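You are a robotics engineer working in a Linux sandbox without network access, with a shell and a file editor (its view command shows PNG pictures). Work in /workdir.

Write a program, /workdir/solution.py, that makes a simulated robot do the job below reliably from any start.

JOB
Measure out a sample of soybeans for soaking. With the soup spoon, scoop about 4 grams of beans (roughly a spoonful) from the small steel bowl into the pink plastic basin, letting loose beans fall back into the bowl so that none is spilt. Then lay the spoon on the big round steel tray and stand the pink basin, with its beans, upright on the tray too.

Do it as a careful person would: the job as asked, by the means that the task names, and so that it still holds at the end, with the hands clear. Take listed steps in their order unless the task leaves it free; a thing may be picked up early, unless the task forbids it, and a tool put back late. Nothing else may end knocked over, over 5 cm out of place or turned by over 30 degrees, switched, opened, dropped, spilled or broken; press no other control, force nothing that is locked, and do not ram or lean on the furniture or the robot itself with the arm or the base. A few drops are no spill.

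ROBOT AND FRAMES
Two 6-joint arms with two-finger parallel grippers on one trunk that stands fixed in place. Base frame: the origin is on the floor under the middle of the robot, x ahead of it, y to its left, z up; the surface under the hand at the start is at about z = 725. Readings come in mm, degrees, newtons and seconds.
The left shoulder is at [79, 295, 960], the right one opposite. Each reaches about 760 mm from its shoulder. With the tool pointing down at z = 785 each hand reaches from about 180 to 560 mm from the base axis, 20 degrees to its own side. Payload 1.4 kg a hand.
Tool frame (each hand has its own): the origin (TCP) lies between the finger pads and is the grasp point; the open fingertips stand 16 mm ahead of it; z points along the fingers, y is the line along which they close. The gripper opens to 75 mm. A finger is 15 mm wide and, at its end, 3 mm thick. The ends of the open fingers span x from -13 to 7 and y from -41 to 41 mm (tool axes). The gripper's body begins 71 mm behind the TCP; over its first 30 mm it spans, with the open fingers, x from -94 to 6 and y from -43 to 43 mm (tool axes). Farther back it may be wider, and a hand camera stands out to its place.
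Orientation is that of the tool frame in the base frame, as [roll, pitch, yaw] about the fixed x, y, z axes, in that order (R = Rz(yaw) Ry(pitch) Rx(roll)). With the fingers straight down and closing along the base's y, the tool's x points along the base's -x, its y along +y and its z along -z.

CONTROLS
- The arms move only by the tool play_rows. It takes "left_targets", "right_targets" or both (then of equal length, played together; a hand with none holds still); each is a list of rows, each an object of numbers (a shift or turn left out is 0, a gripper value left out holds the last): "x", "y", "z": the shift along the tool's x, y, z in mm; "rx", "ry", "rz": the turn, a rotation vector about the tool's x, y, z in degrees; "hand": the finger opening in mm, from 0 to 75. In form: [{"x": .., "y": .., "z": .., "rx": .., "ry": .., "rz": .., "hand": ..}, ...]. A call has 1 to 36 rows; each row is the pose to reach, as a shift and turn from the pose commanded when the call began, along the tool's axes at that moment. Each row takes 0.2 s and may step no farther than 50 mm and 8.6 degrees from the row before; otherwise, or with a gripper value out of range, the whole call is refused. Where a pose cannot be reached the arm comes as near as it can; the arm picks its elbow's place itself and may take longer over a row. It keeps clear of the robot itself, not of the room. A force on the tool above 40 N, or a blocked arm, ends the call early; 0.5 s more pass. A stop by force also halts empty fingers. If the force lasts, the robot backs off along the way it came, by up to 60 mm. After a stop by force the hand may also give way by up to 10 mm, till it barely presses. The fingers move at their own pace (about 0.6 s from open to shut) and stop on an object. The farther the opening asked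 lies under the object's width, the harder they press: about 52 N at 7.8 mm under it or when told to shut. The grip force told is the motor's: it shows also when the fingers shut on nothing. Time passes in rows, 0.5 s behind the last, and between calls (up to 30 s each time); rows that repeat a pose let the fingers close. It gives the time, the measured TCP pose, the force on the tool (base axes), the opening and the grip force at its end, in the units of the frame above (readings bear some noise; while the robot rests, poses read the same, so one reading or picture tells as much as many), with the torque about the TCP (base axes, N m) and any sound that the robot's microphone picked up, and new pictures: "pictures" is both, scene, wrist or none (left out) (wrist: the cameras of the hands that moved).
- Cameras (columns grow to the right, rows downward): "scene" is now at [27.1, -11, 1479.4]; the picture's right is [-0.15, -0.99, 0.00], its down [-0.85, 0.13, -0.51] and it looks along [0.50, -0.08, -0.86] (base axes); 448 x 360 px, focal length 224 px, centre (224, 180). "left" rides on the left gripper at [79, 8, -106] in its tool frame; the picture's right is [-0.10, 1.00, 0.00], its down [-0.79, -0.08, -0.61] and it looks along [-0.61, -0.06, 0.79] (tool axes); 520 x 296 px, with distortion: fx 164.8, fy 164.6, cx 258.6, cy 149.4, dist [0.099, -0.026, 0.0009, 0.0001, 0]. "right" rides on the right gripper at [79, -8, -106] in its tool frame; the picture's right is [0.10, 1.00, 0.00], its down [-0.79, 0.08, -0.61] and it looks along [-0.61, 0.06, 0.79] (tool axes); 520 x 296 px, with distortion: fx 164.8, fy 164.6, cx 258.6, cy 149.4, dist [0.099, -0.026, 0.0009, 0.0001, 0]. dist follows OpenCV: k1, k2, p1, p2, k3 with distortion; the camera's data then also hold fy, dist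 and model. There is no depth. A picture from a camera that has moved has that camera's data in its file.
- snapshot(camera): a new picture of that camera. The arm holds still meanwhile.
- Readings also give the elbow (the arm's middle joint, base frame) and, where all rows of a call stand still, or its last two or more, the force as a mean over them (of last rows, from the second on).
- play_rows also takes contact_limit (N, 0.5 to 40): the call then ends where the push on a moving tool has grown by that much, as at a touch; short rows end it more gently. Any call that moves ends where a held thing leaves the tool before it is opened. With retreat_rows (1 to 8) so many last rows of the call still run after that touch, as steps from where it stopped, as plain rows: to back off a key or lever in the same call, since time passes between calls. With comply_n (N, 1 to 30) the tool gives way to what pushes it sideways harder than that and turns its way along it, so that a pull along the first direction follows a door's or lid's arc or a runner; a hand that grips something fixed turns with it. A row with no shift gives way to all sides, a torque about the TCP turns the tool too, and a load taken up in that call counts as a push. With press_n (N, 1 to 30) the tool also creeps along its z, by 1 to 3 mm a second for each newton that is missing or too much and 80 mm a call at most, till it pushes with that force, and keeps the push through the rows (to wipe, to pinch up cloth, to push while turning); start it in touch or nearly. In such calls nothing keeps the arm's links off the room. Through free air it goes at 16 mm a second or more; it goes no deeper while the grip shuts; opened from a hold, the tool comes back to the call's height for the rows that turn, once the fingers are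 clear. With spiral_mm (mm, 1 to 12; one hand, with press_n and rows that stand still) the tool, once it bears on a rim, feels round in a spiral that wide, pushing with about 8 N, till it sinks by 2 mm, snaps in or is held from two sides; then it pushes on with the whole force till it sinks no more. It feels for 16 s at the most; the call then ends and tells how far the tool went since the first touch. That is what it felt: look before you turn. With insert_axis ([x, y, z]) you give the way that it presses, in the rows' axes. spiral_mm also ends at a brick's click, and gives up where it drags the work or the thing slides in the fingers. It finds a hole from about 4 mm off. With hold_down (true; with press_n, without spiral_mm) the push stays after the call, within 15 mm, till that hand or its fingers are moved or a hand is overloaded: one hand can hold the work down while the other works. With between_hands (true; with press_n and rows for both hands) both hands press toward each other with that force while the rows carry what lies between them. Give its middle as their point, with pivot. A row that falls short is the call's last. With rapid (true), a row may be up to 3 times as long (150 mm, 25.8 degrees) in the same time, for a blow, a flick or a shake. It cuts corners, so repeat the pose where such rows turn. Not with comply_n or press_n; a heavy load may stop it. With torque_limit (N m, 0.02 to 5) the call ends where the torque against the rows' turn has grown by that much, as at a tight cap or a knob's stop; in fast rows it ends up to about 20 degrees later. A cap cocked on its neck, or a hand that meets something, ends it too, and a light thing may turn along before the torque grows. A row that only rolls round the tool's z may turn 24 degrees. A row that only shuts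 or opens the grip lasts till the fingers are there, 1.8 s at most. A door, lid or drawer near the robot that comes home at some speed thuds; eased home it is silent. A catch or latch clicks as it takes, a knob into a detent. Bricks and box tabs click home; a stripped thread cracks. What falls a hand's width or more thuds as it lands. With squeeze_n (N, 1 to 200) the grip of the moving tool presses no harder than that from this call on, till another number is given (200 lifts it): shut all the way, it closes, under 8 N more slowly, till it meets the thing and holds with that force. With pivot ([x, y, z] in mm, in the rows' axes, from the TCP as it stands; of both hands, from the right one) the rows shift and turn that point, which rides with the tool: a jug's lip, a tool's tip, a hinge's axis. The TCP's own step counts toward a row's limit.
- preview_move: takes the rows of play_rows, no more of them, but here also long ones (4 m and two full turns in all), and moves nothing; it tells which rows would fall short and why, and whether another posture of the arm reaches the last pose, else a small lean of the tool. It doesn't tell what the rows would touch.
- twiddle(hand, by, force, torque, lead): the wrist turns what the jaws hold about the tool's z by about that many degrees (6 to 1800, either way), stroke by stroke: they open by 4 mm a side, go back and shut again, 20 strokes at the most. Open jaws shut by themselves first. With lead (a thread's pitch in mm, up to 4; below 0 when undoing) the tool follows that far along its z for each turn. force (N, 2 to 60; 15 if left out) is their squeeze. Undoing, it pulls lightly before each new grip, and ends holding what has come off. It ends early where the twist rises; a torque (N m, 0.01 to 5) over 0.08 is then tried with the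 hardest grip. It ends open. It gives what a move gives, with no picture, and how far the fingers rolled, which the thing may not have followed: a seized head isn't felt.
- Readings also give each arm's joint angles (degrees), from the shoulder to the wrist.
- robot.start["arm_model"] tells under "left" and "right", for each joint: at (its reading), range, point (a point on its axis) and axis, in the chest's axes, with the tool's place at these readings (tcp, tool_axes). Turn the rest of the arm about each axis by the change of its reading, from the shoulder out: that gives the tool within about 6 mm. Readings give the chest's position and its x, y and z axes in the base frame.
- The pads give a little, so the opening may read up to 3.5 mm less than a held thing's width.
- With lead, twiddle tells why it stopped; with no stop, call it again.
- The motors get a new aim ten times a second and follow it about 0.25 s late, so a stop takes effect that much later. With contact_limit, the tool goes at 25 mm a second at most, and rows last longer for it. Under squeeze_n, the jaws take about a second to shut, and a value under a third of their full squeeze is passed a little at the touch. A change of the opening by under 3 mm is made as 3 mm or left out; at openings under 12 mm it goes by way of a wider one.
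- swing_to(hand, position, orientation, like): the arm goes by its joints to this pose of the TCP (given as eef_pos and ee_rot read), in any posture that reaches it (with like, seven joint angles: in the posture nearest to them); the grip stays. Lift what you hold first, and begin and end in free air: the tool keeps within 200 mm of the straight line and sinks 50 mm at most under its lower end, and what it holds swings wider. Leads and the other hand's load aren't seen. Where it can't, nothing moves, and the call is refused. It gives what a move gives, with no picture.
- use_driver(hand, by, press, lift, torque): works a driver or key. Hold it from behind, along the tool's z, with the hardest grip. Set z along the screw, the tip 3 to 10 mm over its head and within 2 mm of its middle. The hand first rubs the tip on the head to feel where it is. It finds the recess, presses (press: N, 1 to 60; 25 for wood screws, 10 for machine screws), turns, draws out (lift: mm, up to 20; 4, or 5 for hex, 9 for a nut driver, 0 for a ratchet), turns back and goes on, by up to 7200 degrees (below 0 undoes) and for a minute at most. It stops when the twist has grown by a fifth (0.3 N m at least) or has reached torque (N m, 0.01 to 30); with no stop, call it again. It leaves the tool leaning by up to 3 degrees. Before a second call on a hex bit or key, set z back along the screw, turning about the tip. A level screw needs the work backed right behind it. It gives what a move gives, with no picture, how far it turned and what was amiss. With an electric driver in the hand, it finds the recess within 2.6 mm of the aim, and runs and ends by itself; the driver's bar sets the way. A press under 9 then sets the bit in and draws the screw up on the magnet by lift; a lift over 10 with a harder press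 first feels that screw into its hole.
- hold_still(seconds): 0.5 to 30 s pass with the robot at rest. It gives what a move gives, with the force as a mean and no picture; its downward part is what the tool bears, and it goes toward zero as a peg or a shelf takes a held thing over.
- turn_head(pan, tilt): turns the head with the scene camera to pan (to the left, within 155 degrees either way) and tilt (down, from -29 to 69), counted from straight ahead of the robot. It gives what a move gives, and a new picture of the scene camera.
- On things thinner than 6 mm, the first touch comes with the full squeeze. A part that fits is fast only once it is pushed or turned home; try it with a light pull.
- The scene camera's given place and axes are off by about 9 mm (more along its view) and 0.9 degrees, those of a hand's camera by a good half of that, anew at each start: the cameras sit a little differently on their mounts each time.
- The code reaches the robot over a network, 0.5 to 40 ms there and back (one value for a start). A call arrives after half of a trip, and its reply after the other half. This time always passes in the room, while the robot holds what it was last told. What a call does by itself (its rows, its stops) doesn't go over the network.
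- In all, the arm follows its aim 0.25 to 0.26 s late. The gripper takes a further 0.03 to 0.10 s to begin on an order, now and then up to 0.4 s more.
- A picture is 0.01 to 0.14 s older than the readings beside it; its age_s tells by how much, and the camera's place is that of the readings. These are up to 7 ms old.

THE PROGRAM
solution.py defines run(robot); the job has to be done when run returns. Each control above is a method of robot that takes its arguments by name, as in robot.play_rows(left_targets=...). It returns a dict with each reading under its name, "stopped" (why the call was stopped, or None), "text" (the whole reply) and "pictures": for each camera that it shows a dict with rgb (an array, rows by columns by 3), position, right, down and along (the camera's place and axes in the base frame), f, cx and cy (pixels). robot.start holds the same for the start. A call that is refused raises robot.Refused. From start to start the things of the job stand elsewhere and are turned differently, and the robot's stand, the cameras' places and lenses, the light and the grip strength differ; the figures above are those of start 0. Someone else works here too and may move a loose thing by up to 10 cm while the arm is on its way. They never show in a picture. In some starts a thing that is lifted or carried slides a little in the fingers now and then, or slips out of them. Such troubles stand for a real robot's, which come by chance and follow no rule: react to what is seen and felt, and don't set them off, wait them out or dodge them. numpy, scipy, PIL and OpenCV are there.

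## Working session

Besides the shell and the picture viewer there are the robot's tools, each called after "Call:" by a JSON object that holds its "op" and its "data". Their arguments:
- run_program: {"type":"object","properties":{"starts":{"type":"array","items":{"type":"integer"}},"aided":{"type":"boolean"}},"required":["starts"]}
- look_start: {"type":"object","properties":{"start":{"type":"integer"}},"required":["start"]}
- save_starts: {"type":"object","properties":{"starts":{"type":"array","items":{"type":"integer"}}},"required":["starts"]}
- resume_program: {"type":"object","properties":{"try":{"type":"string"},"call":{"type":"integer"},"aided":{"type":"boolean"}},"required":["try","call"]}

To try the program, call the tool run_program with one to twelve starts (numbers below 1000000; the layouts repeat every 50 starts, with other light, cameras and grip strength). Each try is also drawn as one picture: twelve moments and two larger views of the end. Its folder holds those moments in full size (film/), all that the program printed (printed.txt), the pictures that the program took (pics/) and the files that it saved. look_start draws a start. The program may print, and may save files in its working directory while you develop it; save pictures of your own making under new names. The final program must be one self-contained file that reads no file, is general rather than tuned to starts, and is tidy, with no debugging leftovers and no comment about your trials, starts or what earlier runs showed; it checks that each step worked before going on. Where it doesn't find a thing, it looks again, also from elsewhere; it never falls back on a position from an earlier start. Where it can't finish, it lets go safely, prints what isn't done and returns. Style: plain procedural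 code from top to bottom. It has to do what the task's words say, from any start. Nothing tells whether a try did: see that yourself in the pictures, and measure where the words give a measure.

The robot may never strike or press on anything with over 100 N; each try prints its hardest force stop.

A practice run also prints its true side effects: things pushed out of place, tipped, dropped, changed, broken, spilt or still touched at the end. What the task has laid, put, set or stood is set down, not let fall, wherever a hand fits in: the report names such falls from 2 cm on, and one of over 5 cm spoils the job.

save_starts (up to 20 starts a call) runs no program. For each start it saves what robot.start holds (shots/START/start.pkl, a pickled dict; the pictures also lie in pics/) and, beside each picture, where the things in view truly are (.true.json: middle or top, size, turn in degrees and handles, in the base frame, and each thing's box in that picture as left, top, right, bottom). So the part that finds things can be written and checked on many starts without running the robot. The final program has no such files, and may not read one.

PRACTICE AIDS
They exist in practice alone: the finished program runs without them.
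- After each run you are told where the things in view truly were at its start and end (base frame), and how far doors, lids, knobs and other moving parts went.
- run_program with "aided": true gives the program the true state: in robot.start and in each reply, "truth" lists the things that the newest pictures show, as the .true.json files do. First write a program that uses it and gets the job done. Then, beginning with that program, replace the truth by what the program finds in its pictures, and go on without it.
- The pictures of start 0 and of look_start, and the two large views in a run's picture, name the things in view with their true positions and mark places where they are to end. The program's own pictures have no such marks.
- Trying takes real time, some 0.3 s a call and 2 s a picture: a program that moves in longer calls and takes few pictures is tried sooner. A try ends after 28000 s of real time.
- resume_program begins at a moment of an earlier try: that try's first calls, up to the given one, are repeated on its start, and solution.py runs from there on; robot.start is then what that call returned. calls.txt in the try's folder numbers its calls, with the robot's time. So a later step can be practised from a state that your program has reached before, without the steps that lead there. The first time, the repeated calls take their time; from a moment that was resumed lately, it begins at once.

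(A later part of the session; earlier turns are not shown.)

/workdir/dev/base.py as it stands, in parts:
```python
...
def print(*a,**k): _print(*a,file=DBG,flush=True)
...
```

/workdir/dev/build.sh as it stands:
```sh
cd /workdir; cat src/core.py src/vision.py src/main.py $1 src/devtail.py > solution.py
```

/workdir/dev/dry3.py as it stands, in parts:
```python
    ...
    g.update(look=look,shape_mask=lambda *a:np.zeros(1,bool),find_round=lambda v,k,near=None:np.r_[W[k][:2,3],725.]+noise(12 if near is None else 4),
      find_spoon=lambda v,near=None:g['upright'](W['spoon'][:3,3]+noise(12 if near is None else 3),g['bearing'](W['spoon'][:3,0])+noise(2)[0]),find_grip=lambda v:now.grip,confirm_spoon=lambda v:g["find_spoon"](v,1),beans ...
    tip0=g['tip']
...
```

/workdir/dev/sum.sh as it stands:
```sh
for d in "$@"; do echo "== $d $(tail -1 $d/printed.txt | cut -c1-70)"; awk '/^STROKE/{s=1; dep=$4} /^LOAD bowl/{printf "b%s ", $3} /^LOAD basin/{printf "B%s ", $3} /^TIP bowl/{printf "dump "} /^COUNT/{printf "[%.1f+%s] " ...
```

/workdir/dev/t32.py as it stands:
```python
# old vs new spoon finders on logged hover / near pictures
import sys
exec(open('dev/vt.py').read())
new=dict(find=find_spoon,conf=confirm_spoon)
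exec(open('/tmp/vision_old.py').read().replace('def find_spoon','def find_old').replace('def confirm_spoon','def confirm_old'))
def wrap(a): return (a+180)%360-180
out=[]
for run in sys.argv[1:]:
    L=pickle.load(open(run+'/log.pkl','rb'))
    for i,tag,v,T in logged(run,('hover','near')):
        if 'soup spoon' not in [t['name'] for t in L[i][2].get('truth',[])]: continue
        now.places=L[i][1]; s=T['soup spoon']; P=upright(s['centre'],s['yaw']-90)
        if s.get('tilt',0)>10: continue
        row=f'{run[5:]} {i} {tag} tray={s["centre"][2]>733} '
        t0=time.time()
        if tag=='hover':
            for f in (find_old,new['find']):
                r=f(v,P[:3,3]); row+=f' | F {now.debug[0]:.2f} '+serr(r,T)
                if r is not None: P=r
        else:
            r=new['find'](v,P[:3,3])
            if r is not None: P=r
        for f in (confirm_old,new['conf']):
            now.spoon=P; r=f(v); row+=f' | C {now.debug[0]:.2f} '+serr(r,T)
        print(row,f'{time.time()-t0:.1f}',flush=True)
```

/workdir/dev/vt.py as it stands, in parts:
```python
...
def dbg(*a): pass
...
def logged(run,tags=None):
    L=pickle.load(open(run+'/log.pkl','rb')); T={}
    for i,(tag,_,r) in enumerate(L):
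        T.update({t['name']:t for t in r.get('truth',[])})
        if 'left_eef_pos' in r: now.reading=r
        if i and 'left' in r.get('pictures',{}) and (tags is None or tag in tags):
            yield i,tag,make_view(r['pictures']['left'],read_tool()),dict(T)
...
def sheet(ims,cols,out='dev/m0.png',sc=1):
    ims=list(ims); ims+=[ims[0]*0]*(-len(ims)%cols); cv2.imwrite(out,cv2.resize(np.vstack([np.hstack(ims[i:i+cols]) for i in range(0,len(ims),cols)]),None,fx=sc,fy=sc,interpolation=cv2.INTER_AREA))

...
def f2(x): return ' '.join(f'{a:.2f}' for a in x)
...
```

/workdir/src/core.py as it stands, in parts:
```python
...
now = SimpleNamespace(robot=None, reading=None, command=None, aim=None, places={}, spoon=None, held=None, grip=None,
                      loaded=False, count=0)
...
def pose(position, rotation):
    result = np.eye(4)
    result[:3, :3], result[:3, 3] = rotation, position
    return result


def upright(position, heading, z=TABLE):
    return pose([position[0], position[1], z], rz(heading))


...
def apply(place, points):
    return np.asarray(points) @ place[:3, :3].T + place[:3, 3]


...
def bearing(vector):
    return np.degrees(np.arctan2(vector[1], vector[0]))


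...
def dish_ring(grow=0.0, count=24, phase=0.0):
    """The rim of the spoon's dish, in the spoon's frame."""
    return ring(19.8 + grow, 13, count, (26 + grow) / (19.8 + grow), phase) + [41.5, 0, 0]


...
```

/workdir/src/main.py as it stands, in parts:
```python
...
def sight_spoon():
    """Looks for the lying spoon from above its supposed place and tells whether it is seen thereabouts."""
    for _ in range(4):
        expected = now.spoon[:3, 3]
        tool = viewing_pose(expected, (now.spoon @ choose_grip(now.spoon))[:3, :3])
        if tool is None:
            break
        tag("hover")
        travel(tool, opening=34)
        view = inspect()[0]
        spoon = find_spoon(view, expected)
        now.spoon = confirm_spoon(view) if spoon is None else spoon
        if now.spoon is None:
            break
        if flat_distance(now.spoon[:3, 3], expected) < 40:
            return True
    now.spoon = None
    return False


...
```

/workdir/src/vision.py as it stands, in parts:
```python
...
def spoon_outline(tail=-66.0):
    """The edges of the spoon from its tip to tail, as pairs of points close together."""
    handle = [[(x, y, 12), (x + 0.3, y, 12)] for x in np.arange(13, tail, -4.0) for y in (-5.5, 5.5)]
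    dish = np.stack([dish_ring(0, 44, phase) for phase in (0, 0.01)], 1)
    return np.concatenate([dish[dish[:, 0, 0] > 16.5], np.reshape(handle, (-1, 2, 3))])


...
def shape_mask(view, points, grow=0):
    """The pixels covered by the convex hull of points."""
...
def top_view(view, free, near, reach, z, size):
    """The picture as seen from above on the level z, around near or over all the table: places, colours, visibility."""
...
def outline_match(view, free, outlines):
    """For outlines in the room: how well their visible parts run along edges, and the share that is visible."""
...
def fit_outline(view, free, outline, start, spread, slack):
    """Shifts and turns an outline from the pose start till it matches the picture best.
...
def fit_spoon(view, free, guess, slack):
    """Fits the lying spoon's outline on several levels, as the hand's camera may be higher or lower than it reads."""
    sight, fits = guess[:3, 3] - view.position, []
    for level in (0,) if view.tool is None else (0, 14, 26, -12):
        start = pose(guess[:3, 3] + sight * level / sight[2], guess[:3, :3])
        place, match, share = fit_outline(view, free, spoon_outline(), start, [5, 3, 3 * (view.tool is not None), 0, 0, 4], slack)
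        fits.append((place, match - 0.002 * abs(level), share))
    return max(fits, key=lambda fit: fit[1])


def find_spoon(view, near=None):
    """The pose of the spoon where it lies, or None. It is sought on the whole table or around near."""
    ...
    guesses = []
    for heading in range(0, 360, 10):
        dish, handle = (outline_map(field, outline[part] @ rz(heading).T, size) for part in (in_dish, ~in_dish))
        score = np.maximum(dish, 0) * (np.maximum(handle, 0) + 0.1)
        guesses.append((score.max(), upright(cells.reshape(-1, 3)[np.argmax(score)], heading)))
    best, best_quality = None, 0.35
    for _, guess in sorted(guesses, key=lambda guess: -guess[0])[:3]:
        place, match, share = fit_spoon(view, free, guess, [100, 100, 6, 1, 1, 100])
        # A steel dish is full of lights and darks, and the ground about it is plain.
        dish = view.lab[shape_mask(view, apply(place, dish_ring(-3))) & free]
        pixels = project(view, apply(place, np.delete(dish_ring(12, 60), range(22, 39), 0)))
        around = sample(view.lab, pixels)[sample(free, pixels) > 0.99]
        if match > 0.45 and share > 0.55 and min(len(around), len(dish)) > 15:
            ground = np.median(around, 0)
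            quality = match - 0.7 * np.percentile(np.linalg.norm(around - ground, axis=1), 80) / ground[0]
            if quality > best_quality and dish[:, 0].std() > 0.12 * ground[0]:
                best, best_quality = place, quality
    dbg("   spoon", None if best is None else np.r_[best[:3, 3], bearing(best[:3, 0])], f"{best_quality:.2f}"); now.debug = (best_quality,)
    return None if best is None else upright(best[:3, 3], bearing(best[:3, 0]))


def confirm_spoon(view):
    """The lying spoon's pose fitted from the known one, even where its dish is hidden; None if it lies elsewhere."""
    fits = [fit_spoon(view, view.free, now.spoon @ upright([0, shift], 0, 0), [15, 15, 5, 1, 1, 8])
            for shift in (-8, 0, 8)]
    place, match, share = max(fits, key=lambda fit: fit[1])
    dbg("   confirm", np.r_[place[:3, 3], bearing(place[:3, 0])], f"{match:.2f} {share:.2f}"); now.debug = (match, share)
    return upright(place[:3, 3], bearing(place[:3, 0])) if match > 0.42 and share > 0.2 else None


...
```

View /workdir/dev/m0.png

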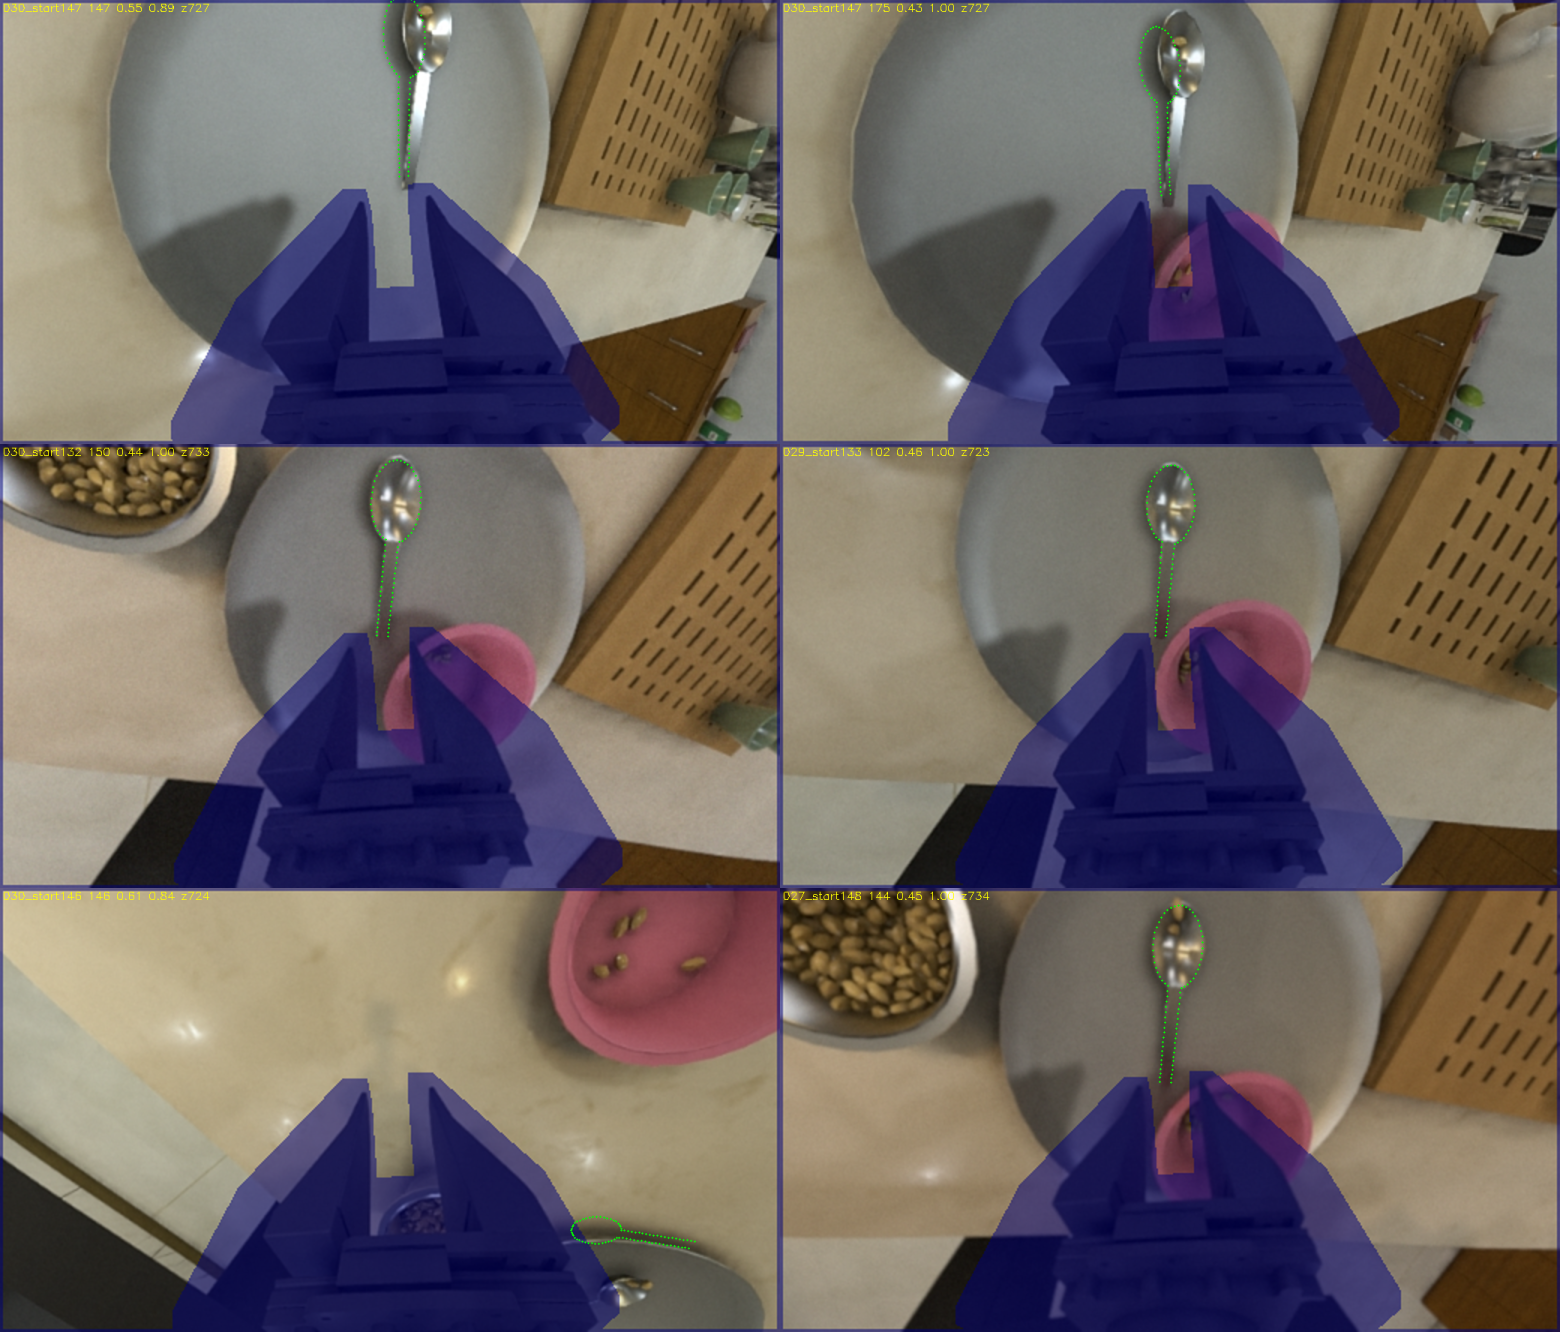

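```bash
cd /workdir && cat > dev/t34.py <<'E'
import sys
exec(open('dev/vt.py').read())
rng=np.random.default_rng(1)
O=spoon_outline(); D=O[O[:,0,0]>15]
def conf(v,P):
    f=max([fit_spoon(v, v.free, P @ upright([0, shift], 0, 0), [15, 15, 5, 1, 1, 8]) for shift in (-8,0,8)],key=lambda f:f[1])
    dm,ds=outline_match(v,v.free,apply(f[0],D)[None])
    dish=v.lab[shape_mask(v,apply(f[0],dish_ring(-3)))&v.free]
    return f[1],f[2],dm[0],ds[0],(dish[:,0].std()/np.median(v.lab[v.free][:,0]) if len(dish)>15 else 0)
for run in sys.argv[1:]:
    L=pickle.load(open(run+'/log.pkl','rb'))
    for i,tag,v,T in logged(run,('hover',)):
        if 'soup spoon' not in [t['name'] for t in L[i][2].get('truth',[])]: continue
        now.places=L[i][1]; s=T['soup spoon']; P=upright(s['centre'],s['yaw']-90)
        if s.get('tilt',0)>10 or s['centre'][2]<733: continue
        r=find_spoon(v,P[:3,3]); P=P if r is None else r
        print('T',run[5:],i,f2(conf(v,P)),flush=True)
        for dy in (-90,-55,55,90):
            print('F',run[5:],i,dy,f2(conf(v,P@upright([rng.uniform(-30,0),dy],rng.uniform(-10,10),0))),flush=True)
E
(python3 -W ignore dev/t34.py runs/030_* > /tmp/a.txt 2>&1 & python3 -W ignore dev/t34.py runs/029_start{106,115,129,133,146} runs/027_start{109,125,142,148} > /tmp/b.txt 2>&1; wait); cat /tmp/a.txt /tmp/b.txt | grep ^T; cat /tmp/a.txt /tmp/b.txt | grep ^F | sort -k7 -n -r | head -24;  cat /tmp/a.txt /tmp/b.txt | grep ^F | wc -l;  cat /tmp/a.txt /tmp/b.txt | grep ^F | sort -k5 -n -r | head -14
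```

```text
T 030_start128 147 0.60 1.00 0.59 1.00 0.30
T 030_start128 176 0.55 1.00 0.55 1.00 0.30
T 030_start130 110 0.62 1.00 0.58 1.00 0.27
T 030_start130 138 0.56 1.00 0.56 1.00 0.27
T 030_start132 124 0.55 0.99 0.47 0.98 0.27
T 030_start132 150 0.44 1.00 0.52 1.00 0.32
T 030_start138 116 0.67 1.00 0.61 1.00 0.28
T 030_start138 145 0.60 1.00 0.55 1.00 0.32
T 030_start146 127 0.53 0.81 0.57 0.63 0.39
T 030_start146 144 0.57 1.00 0.52 1.00 0.35
T 030_start146 146 0.61 0.84 0.40 0.68 0.13
T 030_start146 148 0.19 1.00 0.34 1.00 0.23
T 030_start146 150 0.30 0.70 0.15 1.00 0.11
T 030_start146 152 0.35 1.00 0.38 1.00 0.24
T 030_start147 147 0.55 0.89 0.51 0.78 0.21
T 030_start147 175 0.43 1.00 0.35 1.00 0.24
T 029_start106 107 0.68 1.00 0.65 1.00 0.26
T 029_start106 158 0.59 1.00 0.60 1.00 0.28
T 029_start115 83 0.63 0.84 0.66 0.69 0.22
T 029_start115 108 0.62 1.00 0.64 1.00 0.25
T 029_start129 101 0.65 1.00 0.62 1.00 0.25
T 029_start129 130 0.65 1.00 0.67 1.00 0.26
T 029_start133 75 0.54 1.00 0.53 1.00 0.29
T 029_start133 102 0.46 1.00 0.49 1.00 0.30
T 029_start146 127 0.54 0.98 0.55 1.00 0.35
T 027_start109 138 0.65 1.00 0.57 1.00 0.22
T 027_start109 165 0.61 1.00 0.61 1.00 0.23
T 027_start125 88 0.55 0.87 0.58 0.74 0.29
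T 027_start125 112 0.55 1.00 0.60 1.00 0.28
T 027_start142 90 0.63 0.95 0.53 0.91 0.24
T 027_start142 115 0.59 1.00 0.59 1.00 0.27
T 027_start148 118 0.52 0.86 0.54 0.73 0.34
T 027_start148 144 0.45 1.00 0.42 1.00 0.34
F 030_start146 148 90 0.62 1.00 0.63 1.00 0.24
F 030_start147 147 -55 0.56 0.86 0.49 0.73 0.35
F 030_start147 175 -55 0.50 1.00 0.46 1.00 0.37
F 030_start146 150 90 0.38 0.33 0.43 0.65 0.13
F 030_start146 148 -55 0.30 1.00 0.43 1.00 0.14
F 030_start146 152 90 0.48 1.00 0.42 1.00 0.19
F 030_start146 150 -90 0.33 0.16 0.41 0.32 0.01
F 030_start146 152 -90 0.42 1.00 0.36 1.00 0.15
F 027_start109 165 90 0.42 0.77 0.36 0.54 0.06
F 030_start146 152 -55 0.41 1.00 0.35 1.00 0.14
F 030_start146 148 -90 0.22 1.00 0.34 1.00 0.08
F 027_start109 138 90 0.37 0.77 0.34 0.54 0.05
F 027_start142 115 55 0.28 0.72 0.30 1.00 0.04
F 030_start146 150 55 0.23 0.29 0.29 0.58 0.20
F 030_start146 148 55 0.42 1.00 0.29 1.00 0.28
F 030_start146 150 -55 0.31 0.65 0.28 1.00 0.05
F 030_start147 147 -90 0.14 0.88 0.25 1.00 0.02
F 029_start106 158 55 0.24 0.81 0.24 1.00 0.04
F 030_start147 175 -90 0.13 0.93 0.23 1.00 0.29
F 030_start146 127 -55 0.10 0.85 0.23 0.71 0.30
F 029_start129 101 55 0.16 0.70 0.23 1.00 0.05
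F 029_start115 108 55 0.16 0.79 0.23 1.00 0.03
F 030_start138 145 -55 0.23 0.84 0.21 1.00 0.02
F 030_start130 138 55 0.16 0.75 0.21 1.00 0.04
132
F 030_start146 148 90 0.62 1.00 0.63 1.00 0.24
F 030_start147 147 -55 0.56 0.86 0.49 0.73 0.35
F 030_start147 175 -55 0.50 1.00 0.46 1.00 0.37
F 030_start146 152 90 0.48 1.00 0.42 1.00 0.19
F 030_start146 152 55 0.44 1.00 0.14 1.00 0.44
F 030_start146 152 -90 0.42 1.00 0.36 1.00 0.15
F 030_start146 148 55 0.42 1.00 0.29 1.00 0.28
F 030_start146 146 90 0.42 0.26 0.00 0.00 0.00
F 030_start146 146 55 0.42 0.30 0.00 0.00 0.00
F 027_start109 165 90 0.42 0.77 0.36 0.54 0.06
F 030_start146 152 -55 0.41 1.00 0.35 1.00 0.14
F 030_start146 150 90 0.38 0.33 0.43 0.65 0.13
F 027_start109 138 90 0.37 0.77 0.34 0.54 0.05
F 027_start142 115 -55 0.35 0.98 0.11 1.00 0.04
```

```bash
cd /workdir && python3 - <<'E'
def sub(path, old, new):
    s=open(path).read()
    assert s.count(old)==1, (path, old, s.count(old))
    open(path,'w').write(s.replace(old,new))
v,m='src/vision.py','src/main.py'
sub(v,'''    sight, fits = guess[:3, 3] - view.position, []
    for level in (0,) if view.tool is None else (0, 14, 26, -12):
        start = pose(guess[:3, 3] + sight * level / sight[2], guess[:3, :3])
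        place, match, share = fit_outline(view, free, spoon_outline(), start, [5, 3, 3 * (view.tool is not None), 0, 0, 4], slack)
        fits.append((place, match - 0.002 * abs(level), share))
    return max(fits, key=lambda fit: fit[1])
''','''    levels, depth = ((0,), 0) if view.tool is None else ((0, 14, 26, -12), 3)
    sight, fits = guess[:3, 3] - view.position, []
    for level in levels:
        start = pose(guess[:3, 3] + sight * level / sight[2], guess[:3, :3])
        place, match, share = fit_outline(view, free, spoon_outline(), start, [5, 3, depth, 0, 0, 4], slack)
        fits.append((place, match - 0.002 * abs(level), share))
    return max(fits, key=lambda fit: fit[1])


def glitter(view, free, place):
    """The spread of lightness in the dish of a spoon at this pose; steel is full of lights and darks."""
    dish = view.lab[shape_mask(view, apply(place, dish_ring(-3))) & free]
    return dish[:, 0].std() if len(dish) > 15 else 0
''')
sub(v,'''        # A steel dish is full of lights and darks, and the ground about it is plain.
        dish = view.lab[shape_mask(view, apply(place, dish_ring(-3))) & free]
''','''        # The ground about a spoon's dish is plain.
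''')
sub(v,"min(len(around), len(dish)) > 15:","len(around) > 15:")
sub(v,"dish[:, 0].std() > 0.12 * ground[0]:","glitter(view, free, place) > 0.12 * ground[0]:")
sub(v,'''def confirm_spoon(view):
    """The lying spoon's pose fitted from the known one, even where its dish is hidden; None if it lies elsewhere."""
''','''def confirm_spoon(view, dish_will_do=False):
    """The lying spoon's pose fitted from the known one, even where its dish is hidden; None if it lies elsewhere."""
''')
sub(v,'''    return upright(place[:3, 3], bearing(place[:3, 0])) if match > 0.42 and share > 0.2 else None
''','''    by_dish = dish_will_do and glitter(view, view.free, place) > 0.18 * np.median(view.lab[view.free][:, 0])
    return upright(place[:3, 3], bearing(place[:3, 0])) if match > (0.3 if by_dish else 0.42) and share > 0.2 else None
''')
sub(m,"now.spoon = confirm_spoon(view) if spoon is None else spoon","now.spoon = confirm_spoon(view, dish_will_do=True) if spoon is None else spoon")
s=open('dev/dry3.py').read().replace('confirm_spoon=lambda v:','confirm_spoon=lambda v,**k:'); open('dev/dry3.py','w').write(s)
E
sh dev/build.sh; (timeout 570 python3 -W ignore dev/dry3.py even jit > /tmp/dry_e.txt 2>&1 & timeout 570 python3 -W ignore dev/dry3.py odd jit > /tmp/dry_o.txt 2>&1; wait); cat /tmp/dry_e.txt /tmp/dry_o.txt | sort -n | grep -v '\[\] \[\]$' | cut -c1-230; cat /tmp/dry_e.txt /tmp/dry_o.txt | sort -n | cut -d' ' -f1,4,5 | tr '\n' ' '; python3 -W ignore dev/t32.py runs/030_start132 | tail -3
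```

```text
0 (11, 'grasp') 1 (18, 'carry') 2 (15, 'grasp') 3 (19, 'hover') 4 (21, 'scoop') 5 (17, 'grasp') 6 (14, 'lay') 7 (22, 'scoop') 8 (17, 'near') 9 (8, 'stand') 10 (20, 'scoop') 11 (14, 'grasp') 12 (18, 'grasp') 13 (18, 'grasp') 14 (12, 'stand') 15 (17, 'carry') 16 (20, 'scoop') 17 (16, 'carry') 18 (21, 'scoop') 19 (20, 'scoop') 20 (16, 'stand') 21 (22, 'scoop') 22 (18, 'hover') 23 (21, 'scoop') 24 (17, 'carry') 25 (21, 'grasp') 26 (21, 'scoop') 27 (12, 'carry') 28 (19, 'grasp') 29 (15, 'lay') 30 (17, 'scoop') 31 (22, 'scoop') 32 (9, 'grasp') 33 (19, 'scoop') 34 (21, 'scoop') 35 (22, 'scoop') 36 (14, 'scoop') 37 (22, 'scoop') 38 (17, 'carry') 39 (9, 'stand') 40 (22, 'scoop') 41 (22, 'scoop') 42 (12, 'grasp') 43 (22, 'scoop') 44 (21, 'scoop') 45 (22, 'scoop') 46 (22, 'scoop') 47 (19, 'scoop') 48 (21, 'scoop') 49 (22, 'scoop') 030_start132 38 near tray=False  | C 0.64 [ 0.2 -0.4  0.  -1.2] | C 0.64 [ 0.2 -0.3  0.  -1.1] 1.9
030_start132 124 hover tray=True  | F 0.52 [-2.  -8.1 -4.  -1.1] | F 0.53 [-5.6 -7.  -4.  -1. ] | C 0.54 [-1.3 -8.3 -4.  -1.2] | C 0.54 [-5.  -7.1 -4.  -1. ] 2.3
030_start132 150 hover tray=True  | F 0.35 -- | F 0.35 -- | C 0.44 [-3.4 -8.8 -4.  -1.9] | C 0.44 [-3.4 -8.9 -4.  -1.8] 2.3
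```

Call:
{"op": "run_program", "data": {"starts": [200,202,203,204,205,207,208,210,211,212,213,216], "aided": true}}

```text
start 200: the program ran to its end; ended at 310 s after 162 calls; force stops 0; side effects: none; picture: runs/031_start200/film.png
truly, at the start (base frame, mm): soup spoon middle [236.0, 261.0, 731.0], turned 82.0 degrees; steel bowl middle [420.0, 50.0, 755.0], turned 90.0 degrees; plastic basin middle [557.0, 205.0, 751.0], turned 6.0 degrees; round tray middle [360.0, -178.0, 735.0], turned 90.0 degrees
truly, at the end (base frame, mm): soup spoon middle [404.0, -156.0, 735.0], turned 98.0 degrees; steel bowl middle [420.0, 50.0, 755.0], turned 90.0 degrees; plastic basin middle [351.0, -248.0, 755.0], turned -39.0 degrees; round tray middle [360.0, -177.0, 735.0], turned 90.0 degrees; tea cup middle [402.0, -619.0, 781.0], turned 90.0 degrees; tea cup middle [408.0, -695.0, 781.0], turned 90.0 degrees; tea tray middle [515.0, -550.0, 742.0], turned 87.0 degrees; tea cup middle [473.0, -698.0, 781.0], turned 90.0 degrees; teapot lid middle [568.0, -666.0, 888.0], turned -120.0 degrees; teapot middle [570.0, -663.0, 818.0], turned -120.0 degrees
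Done: the basin holds about 3.7 g and stands on the tray with the spoon.

start 202: the program ran to its end; ended at 291 s after 157 calls; force stops 0; side effects: none; picture: runs/031_start202/film.png
truly, at the start (base frame, mm): soup spoon middle [325.0, 180.0, 731.0], turned 107.0 degrees; steel bowl middle [470.0, 100.0, 755.0], turned 90.0 degrees; plastic basin middle [443.0, 355.0, 751.0], turned 41.0 degrees; round tray middle [410.0, -128.0, 735.0], turned 90.0 degrees
truly, at the end (base frame, mm): soup spoon middle [451.0, -101.0, 735.0], turned 105.0 degrees; steel bowl middle [470.0, 100.0, 755.0], turned 90.0 degrees; plastic basin middle [399.0, -200.0, 755.0], turned -18.0 degrees; round tray middle [410.0, -128.0, 735.0], turned 90.0 degrees; tea cup middle [452.0, -569.0, 781.0], turned 90.0 degrees; tea cup middle [458.0, -645.0, 781.0], turned 90.0 degrees; tea cup middle [523.0, -648.0, 781.0], turned 90.0 degrees; tea tray middle [565.0, -500.0, 742.0], turned 87.0 degrees; teapot lid middle [618.0, -616.0, 888.0], turned -120.0 degrees
Done: the basin holds about 4.5 g and stands on the tray with the spoon.

start 203: the program ran to its end; ended at 325 s after 157 calls; force stops 0; side effects: none; picture: runs/031_start203/film.png
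truly, at the start (base frame, mm): soup spoon middle [304.0, 124.0, 731.0], turned -172.0 degrees; steel bowl middle [500.0, 57.0, 755.0], turned -179.0 degrees; plastic basin middle [578.0, 238.0, 751.0], turned 6.0 degrees; round tray middle [410.0, -228.0, 735.0], turned 90.0 degrees
truly, at the end (base frame, mm): soup spoon middle [440.0, -209.0, 735.0], turned 97.0 degrees; steel bowl middle [500.0, 57.0, 755.0], turned -179.0 degrees; plastic basin middle [349.0, -275.0, 755.0], turned -46.0 degrees; round tray middle [410.0, -228.0, 735.0], turned 90.0 degrees; tea cup middle [451.0, -669.0, 781.0], turned 90.0 degrees; tea cup middle [458.0, -745.0, 781.0], turned 90.0 degrees; tea tray middle [565.0, -600.0, 742.0], turned 87.0 degrees
Done: the basin holds about 3.9 g and stands on the tray with the spoon.

start 204: the program ran to its end; ended at 214 s after 119 calls; force stops 0; side effects: none; picture: runs/031_start204/film.png
truly, at the start (base frame, mm): soup spoon middle [351.0, 330.0, 731.0], turned -117.0 degrees; steel bowl middle [420.0, 100.0, 755.0], turned 90.0 degrees; plastic basin middle [529.0, 253.0, 751.0], turned -99.0 degrees; round tray middle [360.0, -128.0, 735.0], turned 90.0 degrees
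truly, at the end (base frame, mm): soup spoon middle [400.0, -108.0, 735.0], turned 100.0 degrees; steel bowl middle [420.0, 100.0, 755.0], turned 90.0 degrees; plastic basin middle [349.0, -206.0, 755.0], turned -146.0 degrees; round tray middle [360.0, -128.0, 735.0], turned 90.0 degrees; tea cup middle [402.0, -569.0, 781.0], turned 90.0 degrees; tea cup middle [408.0, -645.0, 781.0], turned 90.0 degrees; tea cup middle [473.0, -648.0, 781.0], turned 90.0 degrees; tea tray middle [515.0, -500.0, 742.0], turned 87.0 degrees; teapot lid middle [568.0, -616.0, 888.0], turned -120.0 degrees; teapot middle [570.0, -613.0, 818.0], turned -120.0 degrees
Done: the basin holds about 4.3 g and stands on the tray with the spoon.

start 205: the program ran to its end; ended at 301 s after 160 calls; force stops 0; side effects: none; picture: runs/031_start205/film.png
truly, at the start (base frame, mm): soup spoon middle [239.0, 139.0, 731.0], turned 37.0 degrees; steel bowl middle [420.0, 100.0, 755.0], turned 90.0 degrees; plastic basin middle [485.0, 246.0, 751.0], turned -91.0 degrees; round tray middle [360.0, -128.0, 735.0], turned 90.0 degrees
truly, at the end (base frame, mm): soup spoon middle [399.0, -93.0, 735.0], turned 102.0 degrees; steel bowl middle [420.0, 100.0, 755.0], turned 90.0 degrees; plastic basin middle [353.0, -201.0, 755.0], turned -131.0 degrees; round tray middle [360.0, -127.0, 735.0], turned 90.0 degrees; tea cup middle [401.0, -569.0, 781.0], turned 90.0 degrees; tea cup middle [408.0, -645.0, 781.0], turned 90.0 degrees; tea cup middle [472.0, -648.0, 781.0], turned 90.0 degrees; tea tray middle [515.0, -500.0, 742.0], turned 87.0 degrees; teapot lid middle [568.0, -616.0, 888.0], turned -120.0 degrees; teapot middle [569.0, -613.0, 818.0],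 turned -120.0 degrees
Done: the basin holds about 4.5 g and stands on the tray with the spoon.

start 207: the program ran to its end; ended at 281 s after 152 calls; force stops 0; side effects: none; picture: runs/031_start207/film.png
truly, at the start (base frame, mm): soup spoon middle [357.0, 237.0, 731.0], turned -142.0 degrees; steel bowl middle [520.0, 100.0, 755.0], turned 90.0 degrees; plastic basin middle [669.0, 233.0, 751.0], turned 4.0 degrees; round tray middle [460.0, -128.0, 735.0], turned 90.0 degrees
truly, at the end (base frame, mm): soup spoon middle [490.0, -102.0, 735.0], turned 105.0 degrees; steel bowl middle [520.0, 100.0, 755.0], turned 90.0 degrees; plastic basin middle [440.0, -191.0, 755.0], turned -36.0 degrees; round tray middle [460.0, -128.0, 735.0], turned 90.0 degrees; tea cup middle [501.0, -569.0, 781.0], turned 90.0 degrees; tea cup middle [508.0, -645.0, 781.0], turned 90.0 degrees
Done: the basin holds about 3.9 g and stands on the tray with the spoon.

start 208: the program ran to its end; ended at 153 s after 93 calls; force stops 0; side effects: none; picture: runs/031_start208/film.png
truly, at the start (base frame, mm): soup spoon middle [234.0, 197.0, 731.0], turned 7.0 degrees; steel bowl middle [508.0, 70.0, 755.0], turned -82.0 degrees; plastic basin middle [562.0, 275.0, 751.0], turned 27.0 degrees; round tray middle [360.0, -178.0, 735.0], turned 90.0 degrees
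truly, at the end (base frame, mm): soup spoon middle [398.0, -165.0, 735.0], turned 92.0 degrees; steel bowl middle [508.0, 70.0, 755.0], turned -82.0 degrees; plastic basin middle [326.0, -254.0, 755.0], turned -21.0 degrees; round tray middle [360.0, -178.0, 735.0], turned 90.0 degrees; tea cup middle [401.0, -619.0, 781.0], turned 90.0 degrees; tea cup middle [408.0, -695.0, 781.0], turned 90.0 degrees; tea tray middle [515.0, -550.0, 742.0], turned 87.0 degrees; tea cup middle [472.0, -698.0, 781.0], turned 90.0 degrees; teapot lid middle [568.0, -666.0, 888.0], turned -120.0 degrees; teapot middle [569.0, -663.0, 818.0], turned -120.0 degrees
Done: the basin holds about 4.1 g and stands on the tray with the spoon.

start 210: the program ran to its end; ended at 191 s after 108 calls; force stops 0; side effects: none; picture: runs/031_start210/film.png
truly, at the start (base frame, mm): soup spoon middle [448.0, 219.0, 731.0], turned 55.0 degrees; steel bowl middle [520.0, 0.0, 755.0], turned 90.0 degrees; plastic basin middle [629.0, 197.0, 751.0], turned -137.0 degrees; round tray middle [460.0, -228.0, 735.0], turned 90.0 degrees
truly, at the end (base frame, mm): soup spoon middle [493.0, -184.0, 735.0], turned 100.0 degrees; steel bowl middle [520.0, 0.0, 755.0], turned 90.0 degrees; plastic basin middle [397.0, -252.0, 755.0], turned 177.0 degrees; round tray middle [460.0, -227.0, 735.0], turned 90.0 degrees; tea cup middle [501.0, -669.0, 781.0], turned 90.0 degrees
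Done: the basin holds about 3.6 g and stands on the tray with the spoon.

start 211: the program ran to its end; ended at 306 s after 159 calls; force stops 0; side effects: none; picture: runs/031_start211/film.png
truly, at the start (base frame, mm): soup spoon middle [364.0, 95.0, 731.0], turned -65.0 degrees; steel bowl middle [520.0, 79.0, 755.0], turned -85.0 degrees; plastic basin middle [604.0, 297.0, 751.0], turned 12.0 degrees; round tray middle [460.0, -178.0, 735.0], turned 90.0 degrees
truly, at the end (base frame, mm): soup spoon middle [519.0, -143.0, 735.0], turned 105.0 degrees; steel bowl middle [520.0, 79.0, 755.0], turned -85.0 degrees; plastic basin middle [407.0, -227.0, 755.0], turned -34.0 degrees; round tray middle [460.0, -177.0, 735.0], turned 90.0 degrees; tea cup middle [502.0, -619.0, 781.0], turned 90.0 degrees; tea cup middle [508.0, -695.0, 781.0], turned 90.0 degrees
Done: the basin holds about 3.9 g and stands on the tray with the spoon.

start 212: the program ran to its end; ended at 436 s after 206 calls; force stops 0; side effects: none; picture: runs/031_start212/film.png
truly, at the start (base frame, mm): soup spoon middle [255.0, 290.0, 731.0], turned 118.0 degrees; steel bowl middle [470.0, 100.0, 755.0], turned 90.0 degrees; plastic basin middle [504.0, 378.0, 751.0], turned 64.0 degrees; round tray middle [410.0, -128.0, 735.0], turned 90.0 degrees
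truly, at the end (base frame, mm): soup spoon middle [463.0, -104.0, 735.0], turned 103.0 degrees; steel bowl middle [470.0, 100.0, 755.0], turned 90.0 degrees; plastic basin middle [410.0, -213.0, 755.0], turned -3.0 degrees; round tray middle [410.0, -128.0, 735.0], turned 90.0 degrees; tea cup middle [452.0, -569.0, 781.0], turned 90.0 degrees; tea cup middle [458.0, -645.0, 781.0], turned 90.0 degrees; tea cup middle [523.0, -648.0, 781.0], turned 90.0 degrees; tea tray middle [565.0, -500.0, 742.0], turned 87.0 degrees; teapot lid middle [618.0, -616.0, 888.0], turned -120.0 degrees
Done: the basin holds about 4.0 g and stands on the tray with the spoon.

start 213: the program ran to its end; ended at 256 s after 134 calls; force stops 0; side effects: none; picture: runs/031_start213/film.png
truly, at the start (base frame, mm): soup spoon middle [256.0, 231.0, 731.0], turned 105.0 degrees; steel bowl middle [470.0, 50.0, 755.0], turned 90.0 degrees; plastic basin middle [554.0, 230.0, 751.0], turned 57.0 degrees; round tray middle [410.0, -178.0, 735.0], turned 90.0 degrees
truly, at the end (base frame, mm): soup spoon middle [367.0, -197.0, 735.0], turned -30.0 degrees; steel bowl middle [470.0, 50.0, 755.0], turned 90.0 degrees; plastic basin middle [483.0, -159.0, 755.0], turned 23.0 degrees; round tray middle [410.0, -178.0, 735.0], turned 90.0 degrees; tea cup middle [452.0, -619.0, 781.0], turned 90.0 degrees; tea cup middle [458.0, -695.0, 781.0], turned 90.0 degrees; tea tray middle [565.0, -550.0, 742.0], turned 87.0 degrees; tea cup middle [523.0, -698.0, 781.0], turned 90.0 degrees
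Done: the basin holds about 3.7 g and stands on the tray with the spoon.

start 216: the program ran to its end; ended at 281 s after 150 calls; force stops 0; side effects: none; picture: runs/031_start216/film.png
truly, at the start (base frame, mm): soup spoon middle [363.0, 106.0, 731.0], turned 17.0 degrees; steel bowl middle [570.0, 91.0, 755.0], turned 7.0 degrees; plastic basin middle [579.0, 267.0, 751.0], turned 177.0 degrees; round tray middle [460.0, -178.0, 735.0], turned 90.0 degrees
truly, at the end (base frame, mm): soup spoon middle [503.0, -126.0, 735.0], turned 105.0 degrees; steel bowl middle [570.0, 91.0, 755.0], turned 7.0 degrees; plastic basin middle [437.0, -219.0, 755.0], turned 117.0 degrees; round tray middle [460.0, -177.0, 735.0], turned 90.0 degrees; tea cup middle [502.0, -619.0, 781.0], turned 90.0 degrees; tea cup middle [508.0, -695.0, 781.0], turned 90.0 degrees
Done: the basin holds about 3.9 g and stands on the tray with the spoon.
```

```bash
cd /workdir; sh dev/sum.sh runs/031*; cat dev/cnt.py; cat dev/tags.py
```

```text
== runs/031_start200 Done: the basin holds about 3.7 g and stands on the tray with the spoo
g g relay g [0.0+0.1] |0| b1.3 B1.1 [0.9+0.0] |2| b5.1 B4.6 [5.0+0.0] |1| b1.2 B1.0 [6.0+0.0] |2| b0.0 |3| b1.5 B1.3 [6.9+0.0] FINAL 6.9 p p 
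== runs/031_start202 Done: the basin holds about 4.5 g and stands on the tray with the spoo
g relay g <stopped in row 5 (left hand): the held thing left the tool; > g [0.0+0.0] |0| b5.6 B4.6 [3.8+0.0] |-2| b0.0 |1| b0.1 |4| b0.0 |7| b1.4 B1.0 [4.9+0.0] |9| b3.6 B3.0 [8.4+0.0] FINAL 8.4 p p 
== runs/031_start203 Done: the basin holds about 3.9 g and stands on the tray with the spoo
g [0.0+0.0] |0| b4.0 B3.4 [3.0+0.0] |-0| b2.6 B2.4 [4.9+0.0] |0| b0.2 |3| b0.1 |5| b5.0 dump b0.1 |3| b1.4 B1.3 [6.1+0.0] |4| b2.9 dump b0.1 |2| b0.1 |3| b1.5 B1.0 [7.2+0.0] FINAL 7.2 p p 
== runs/031_start204 Done: the basin holds about 4.3 g and stands on the tray with the spoo
g g [0.0+0.0] |0| b2.6 B2.5 [1.9+0.0] |1| b0.0 |4| b4.2 B3.9 [5.9+0.0] |3| b2.4 B2.0 [8.0+0.0] FINAL 8.0 p p 
== runs/031_start205 Done: the basin holds about 4.5 g and stands on the tray with the spoo
g g relay g [0.0+0.1] |0| b2.4 B2.2 [1.8+0.0] |1| b1.4 B1.3 [2.9+0.0] |3| b2.4 B2.3 [5.1+0.0] |4| b1.3 B1.0 [6.0+0.0] |6| b2.4 B2.4 [8.4+0.0] FINAL 8.4 p p 
== runs/031_start207 Done: the basin holds about 3.9 g and stands on the tray with the spoo
g g relay g [0.0+0.0] |0| b3.8 B3.5 [2.2+1.3] |-0| b1.1 |3| b1.7 |6| b6.1 B5.7 [6.2+1.3] |4| b8.1 dump b1.2 |0| b2.7 B2.1 [7.1+1.3] FINAL 7.1 p p 
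== runs/031_start208 Done: the basin holds about 4.1 g and stands on the tray with the spoo
g g [0.0+0.0] [0.0+0.0] |0| b7.8 B7.4 [0.0+0.0] [7.5+0.0] FINAL 7.5 p p 
== runs/031_start210 Done: the basin holds about 3.6 g and stands on the tray with the spoo
g relay g [0.0+0.0] |0| b6.9 B6.1 [0.0+0.9] [5.4+0.8] |-3| b1.9 B1.7 [0.0+0.9] [6.6+0.9] FINAL 6.6 p p 
== runs/031_start211 Done: the basin holds about 3.9 g and stands on the tray with the spoo
g g relay g [0.0+0.0] |0| b3.3 B2.9 [3.0+0.0] |0| b0.3 |3| b0.3 |6| b1.7 B1.1 [4.2+0.0] |8| b6.2 dump b0.2 |5| b0.2 |8| b3.5 B2.9 [7.2+0.0] FINAL 7.2 p p 
== runs/031_start212 Done: the basin holds about 4.0 g and stands on the tray with the spoo
g g relay g [0.0+0.0] [0.0+0.0] |0| b0.2 |3| b0.2 |6| b14.7 dump b2.0 |2| b2.7 B1.9 [0.0+1.8] |5| b5.1 B4.5 [1.9+1.9] |5| b4.0 B3.2 [3.0+1.7] |6| b6.6 B5.3 [6.3+1.8] |5| b2.8 B2.0 [6.1+2.1] |5| b2.8 B1.9 [6.3+1.4] |6| b3.3 B2.4 [7.3+2.0] FINAL 7.3 p p 
== runs/031_start213 Done: the basin holds about 3.7 g and stands on the tray with the spoo
g relay g [0.0+0.0] |0| b2.9 B2.6 [1.9+0.0] |1| b0.0 |4| b5.1 B4.6 [5.9+0.0] |2| b0.0 |3| b1.3 B1.1 [6.8+0.0] FINAL 6.8 p p 
== runs/031_start216 Done: the basin holds about 3.9 g and stands on the tray with the spoo
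g relay g [0.0+0.0] [0.0+0.0] |0| b1.1 B1.0 [1.0+0.0] |2| b3.0 B2.8 [4.1+0.0] |3| b0.2 |6| b8.8 dump b0.0 |2| b1.5 B1.3 [5.3+0.0] |4| b2.2 B1.2 [7.2+0.0] FINAL 7.2 p p 
exec(open('/workdir/dev/vt.py').read())
import re
ims=[]
for run in sys.argv[2:]:
    L=pickle.load(open(run+'/log.pkl','rb')); lines=open(run+'/dbg.txt').read().split('\n'); last=0; want={}
    for l in lines:
        m=re.match(r'\[(\d+)\]',l)
        if m: last=int(m.group(1))
        if l.startswith('COVER'): want[last]=l[6:11]
    for i,tag,v,T in logged(run):
        if tag.startswith('tip'):
            im=cv2.resize((v.rgb[0:130,195:325,::-1]*255).astype(np.uint8),(200,200),interpolation=cv2.INTER_CUBIC); lab=tag
        elif i in want and want[i]!='0.0':
            c=L[i+1][1]['basin']; cells,lab,seen=top_view(v,v.free,c,65,c[2]+6,0.65)
            im=(cv2.cvtColor(lab,cv2.COLOR_Lab2BGR)*255).astype(np.uint8)[:200,:200].copy(); lab=want[i]
        else: continue
        cv2.putText(im,f"{run.split('start')[1]}/{i} {lab}",(2,12),0,.45,(255,255,0),1); ims.append(im)
sheet(ims,int(sys.argv[1]))
import sys,pickle,cv2,numpy as np
# tags.py out scale crop tags runs...   one row per run (wrapped)
out,sc=sys.argv[1],float(sys.argv[2]); c=[int(x) for x in sys.argv[3].split(',')]; tags=sys.argv[4].split(','); cols=int(sys.argv[5]); ims=[]
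for run in sys.argv[6:]:
    for i,(tag,_,r) in enumerate(pickle.load(open(run+'/log.pkl','rb'))):
        if tag in tags and 'left' in r.get('pictures',{}):
            im=cv2.resize(r['pictures']['left']['rgb'][c[1]:c[3],c[0]:c[2],::-1],None,fx=sc,fy=sc,interpolation=cv2.INTER_CUBIC if sc>1 else cv2.INTER_AREA)
            cv2.putText(im,f"{run.split('start')[-1]}/{i} {tag}",(2,im.shape[0]-4),0,0.4,(255,255,0),1); ims.append(im)
while len(ims)%cols: ims.append(ims[0]*0)
cv2.imwrite(out,np.vstack([np.hstack(ims[i:i+cols]) for i in range(0,len(ims),cols)]))
```

```bash
cd /workdir && cat > dev/fin.py <<'E'
# per run: the last counting view and the view after the basin was stood down, both from above
exec(open('/workdir/dev/vt.py').read())
import re
ims=[]
for run in sys.argv[1:]:
    L=pickle.load(open(run+'/log.pkl','rb')); last=0; want=None
    for l in open(run+'/dbg.txt').read().split('\n'):
        m=re.match(r'\[(\d+)\]',l)
        if m: last=int(m.group(1))
        if l.startswith('COUNT') and 'None' not in l: want=(last,l[6:10])
    pair={}
    for i,tag,v,T in logged(run):
        if i==want[0] or tag=='stood':
            c=L[i+1][1]['basin']; cells,lab,seen=top_view(v,v.free,c,65,c[2]+6,0.5)
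            im=(cv2.cvtColor(lab,cv2.COLOR_Lab2BGR)*255).astype(np.uint8)[:260,:260].copy()
            cv2.putText(im,f"{run.split('start')[1]}/{i} {want[1] if i==want[0] else tag}",(2,12),0,.45,(255,255,0),1); pair[i==want[0]]=im
    ims+=[pair[True],pair.get(False,pair[True]*0)]
sheet(ims,6)
E
python3 -W ignore dev/fin.py runs/031*
```

```text
(no output)
```

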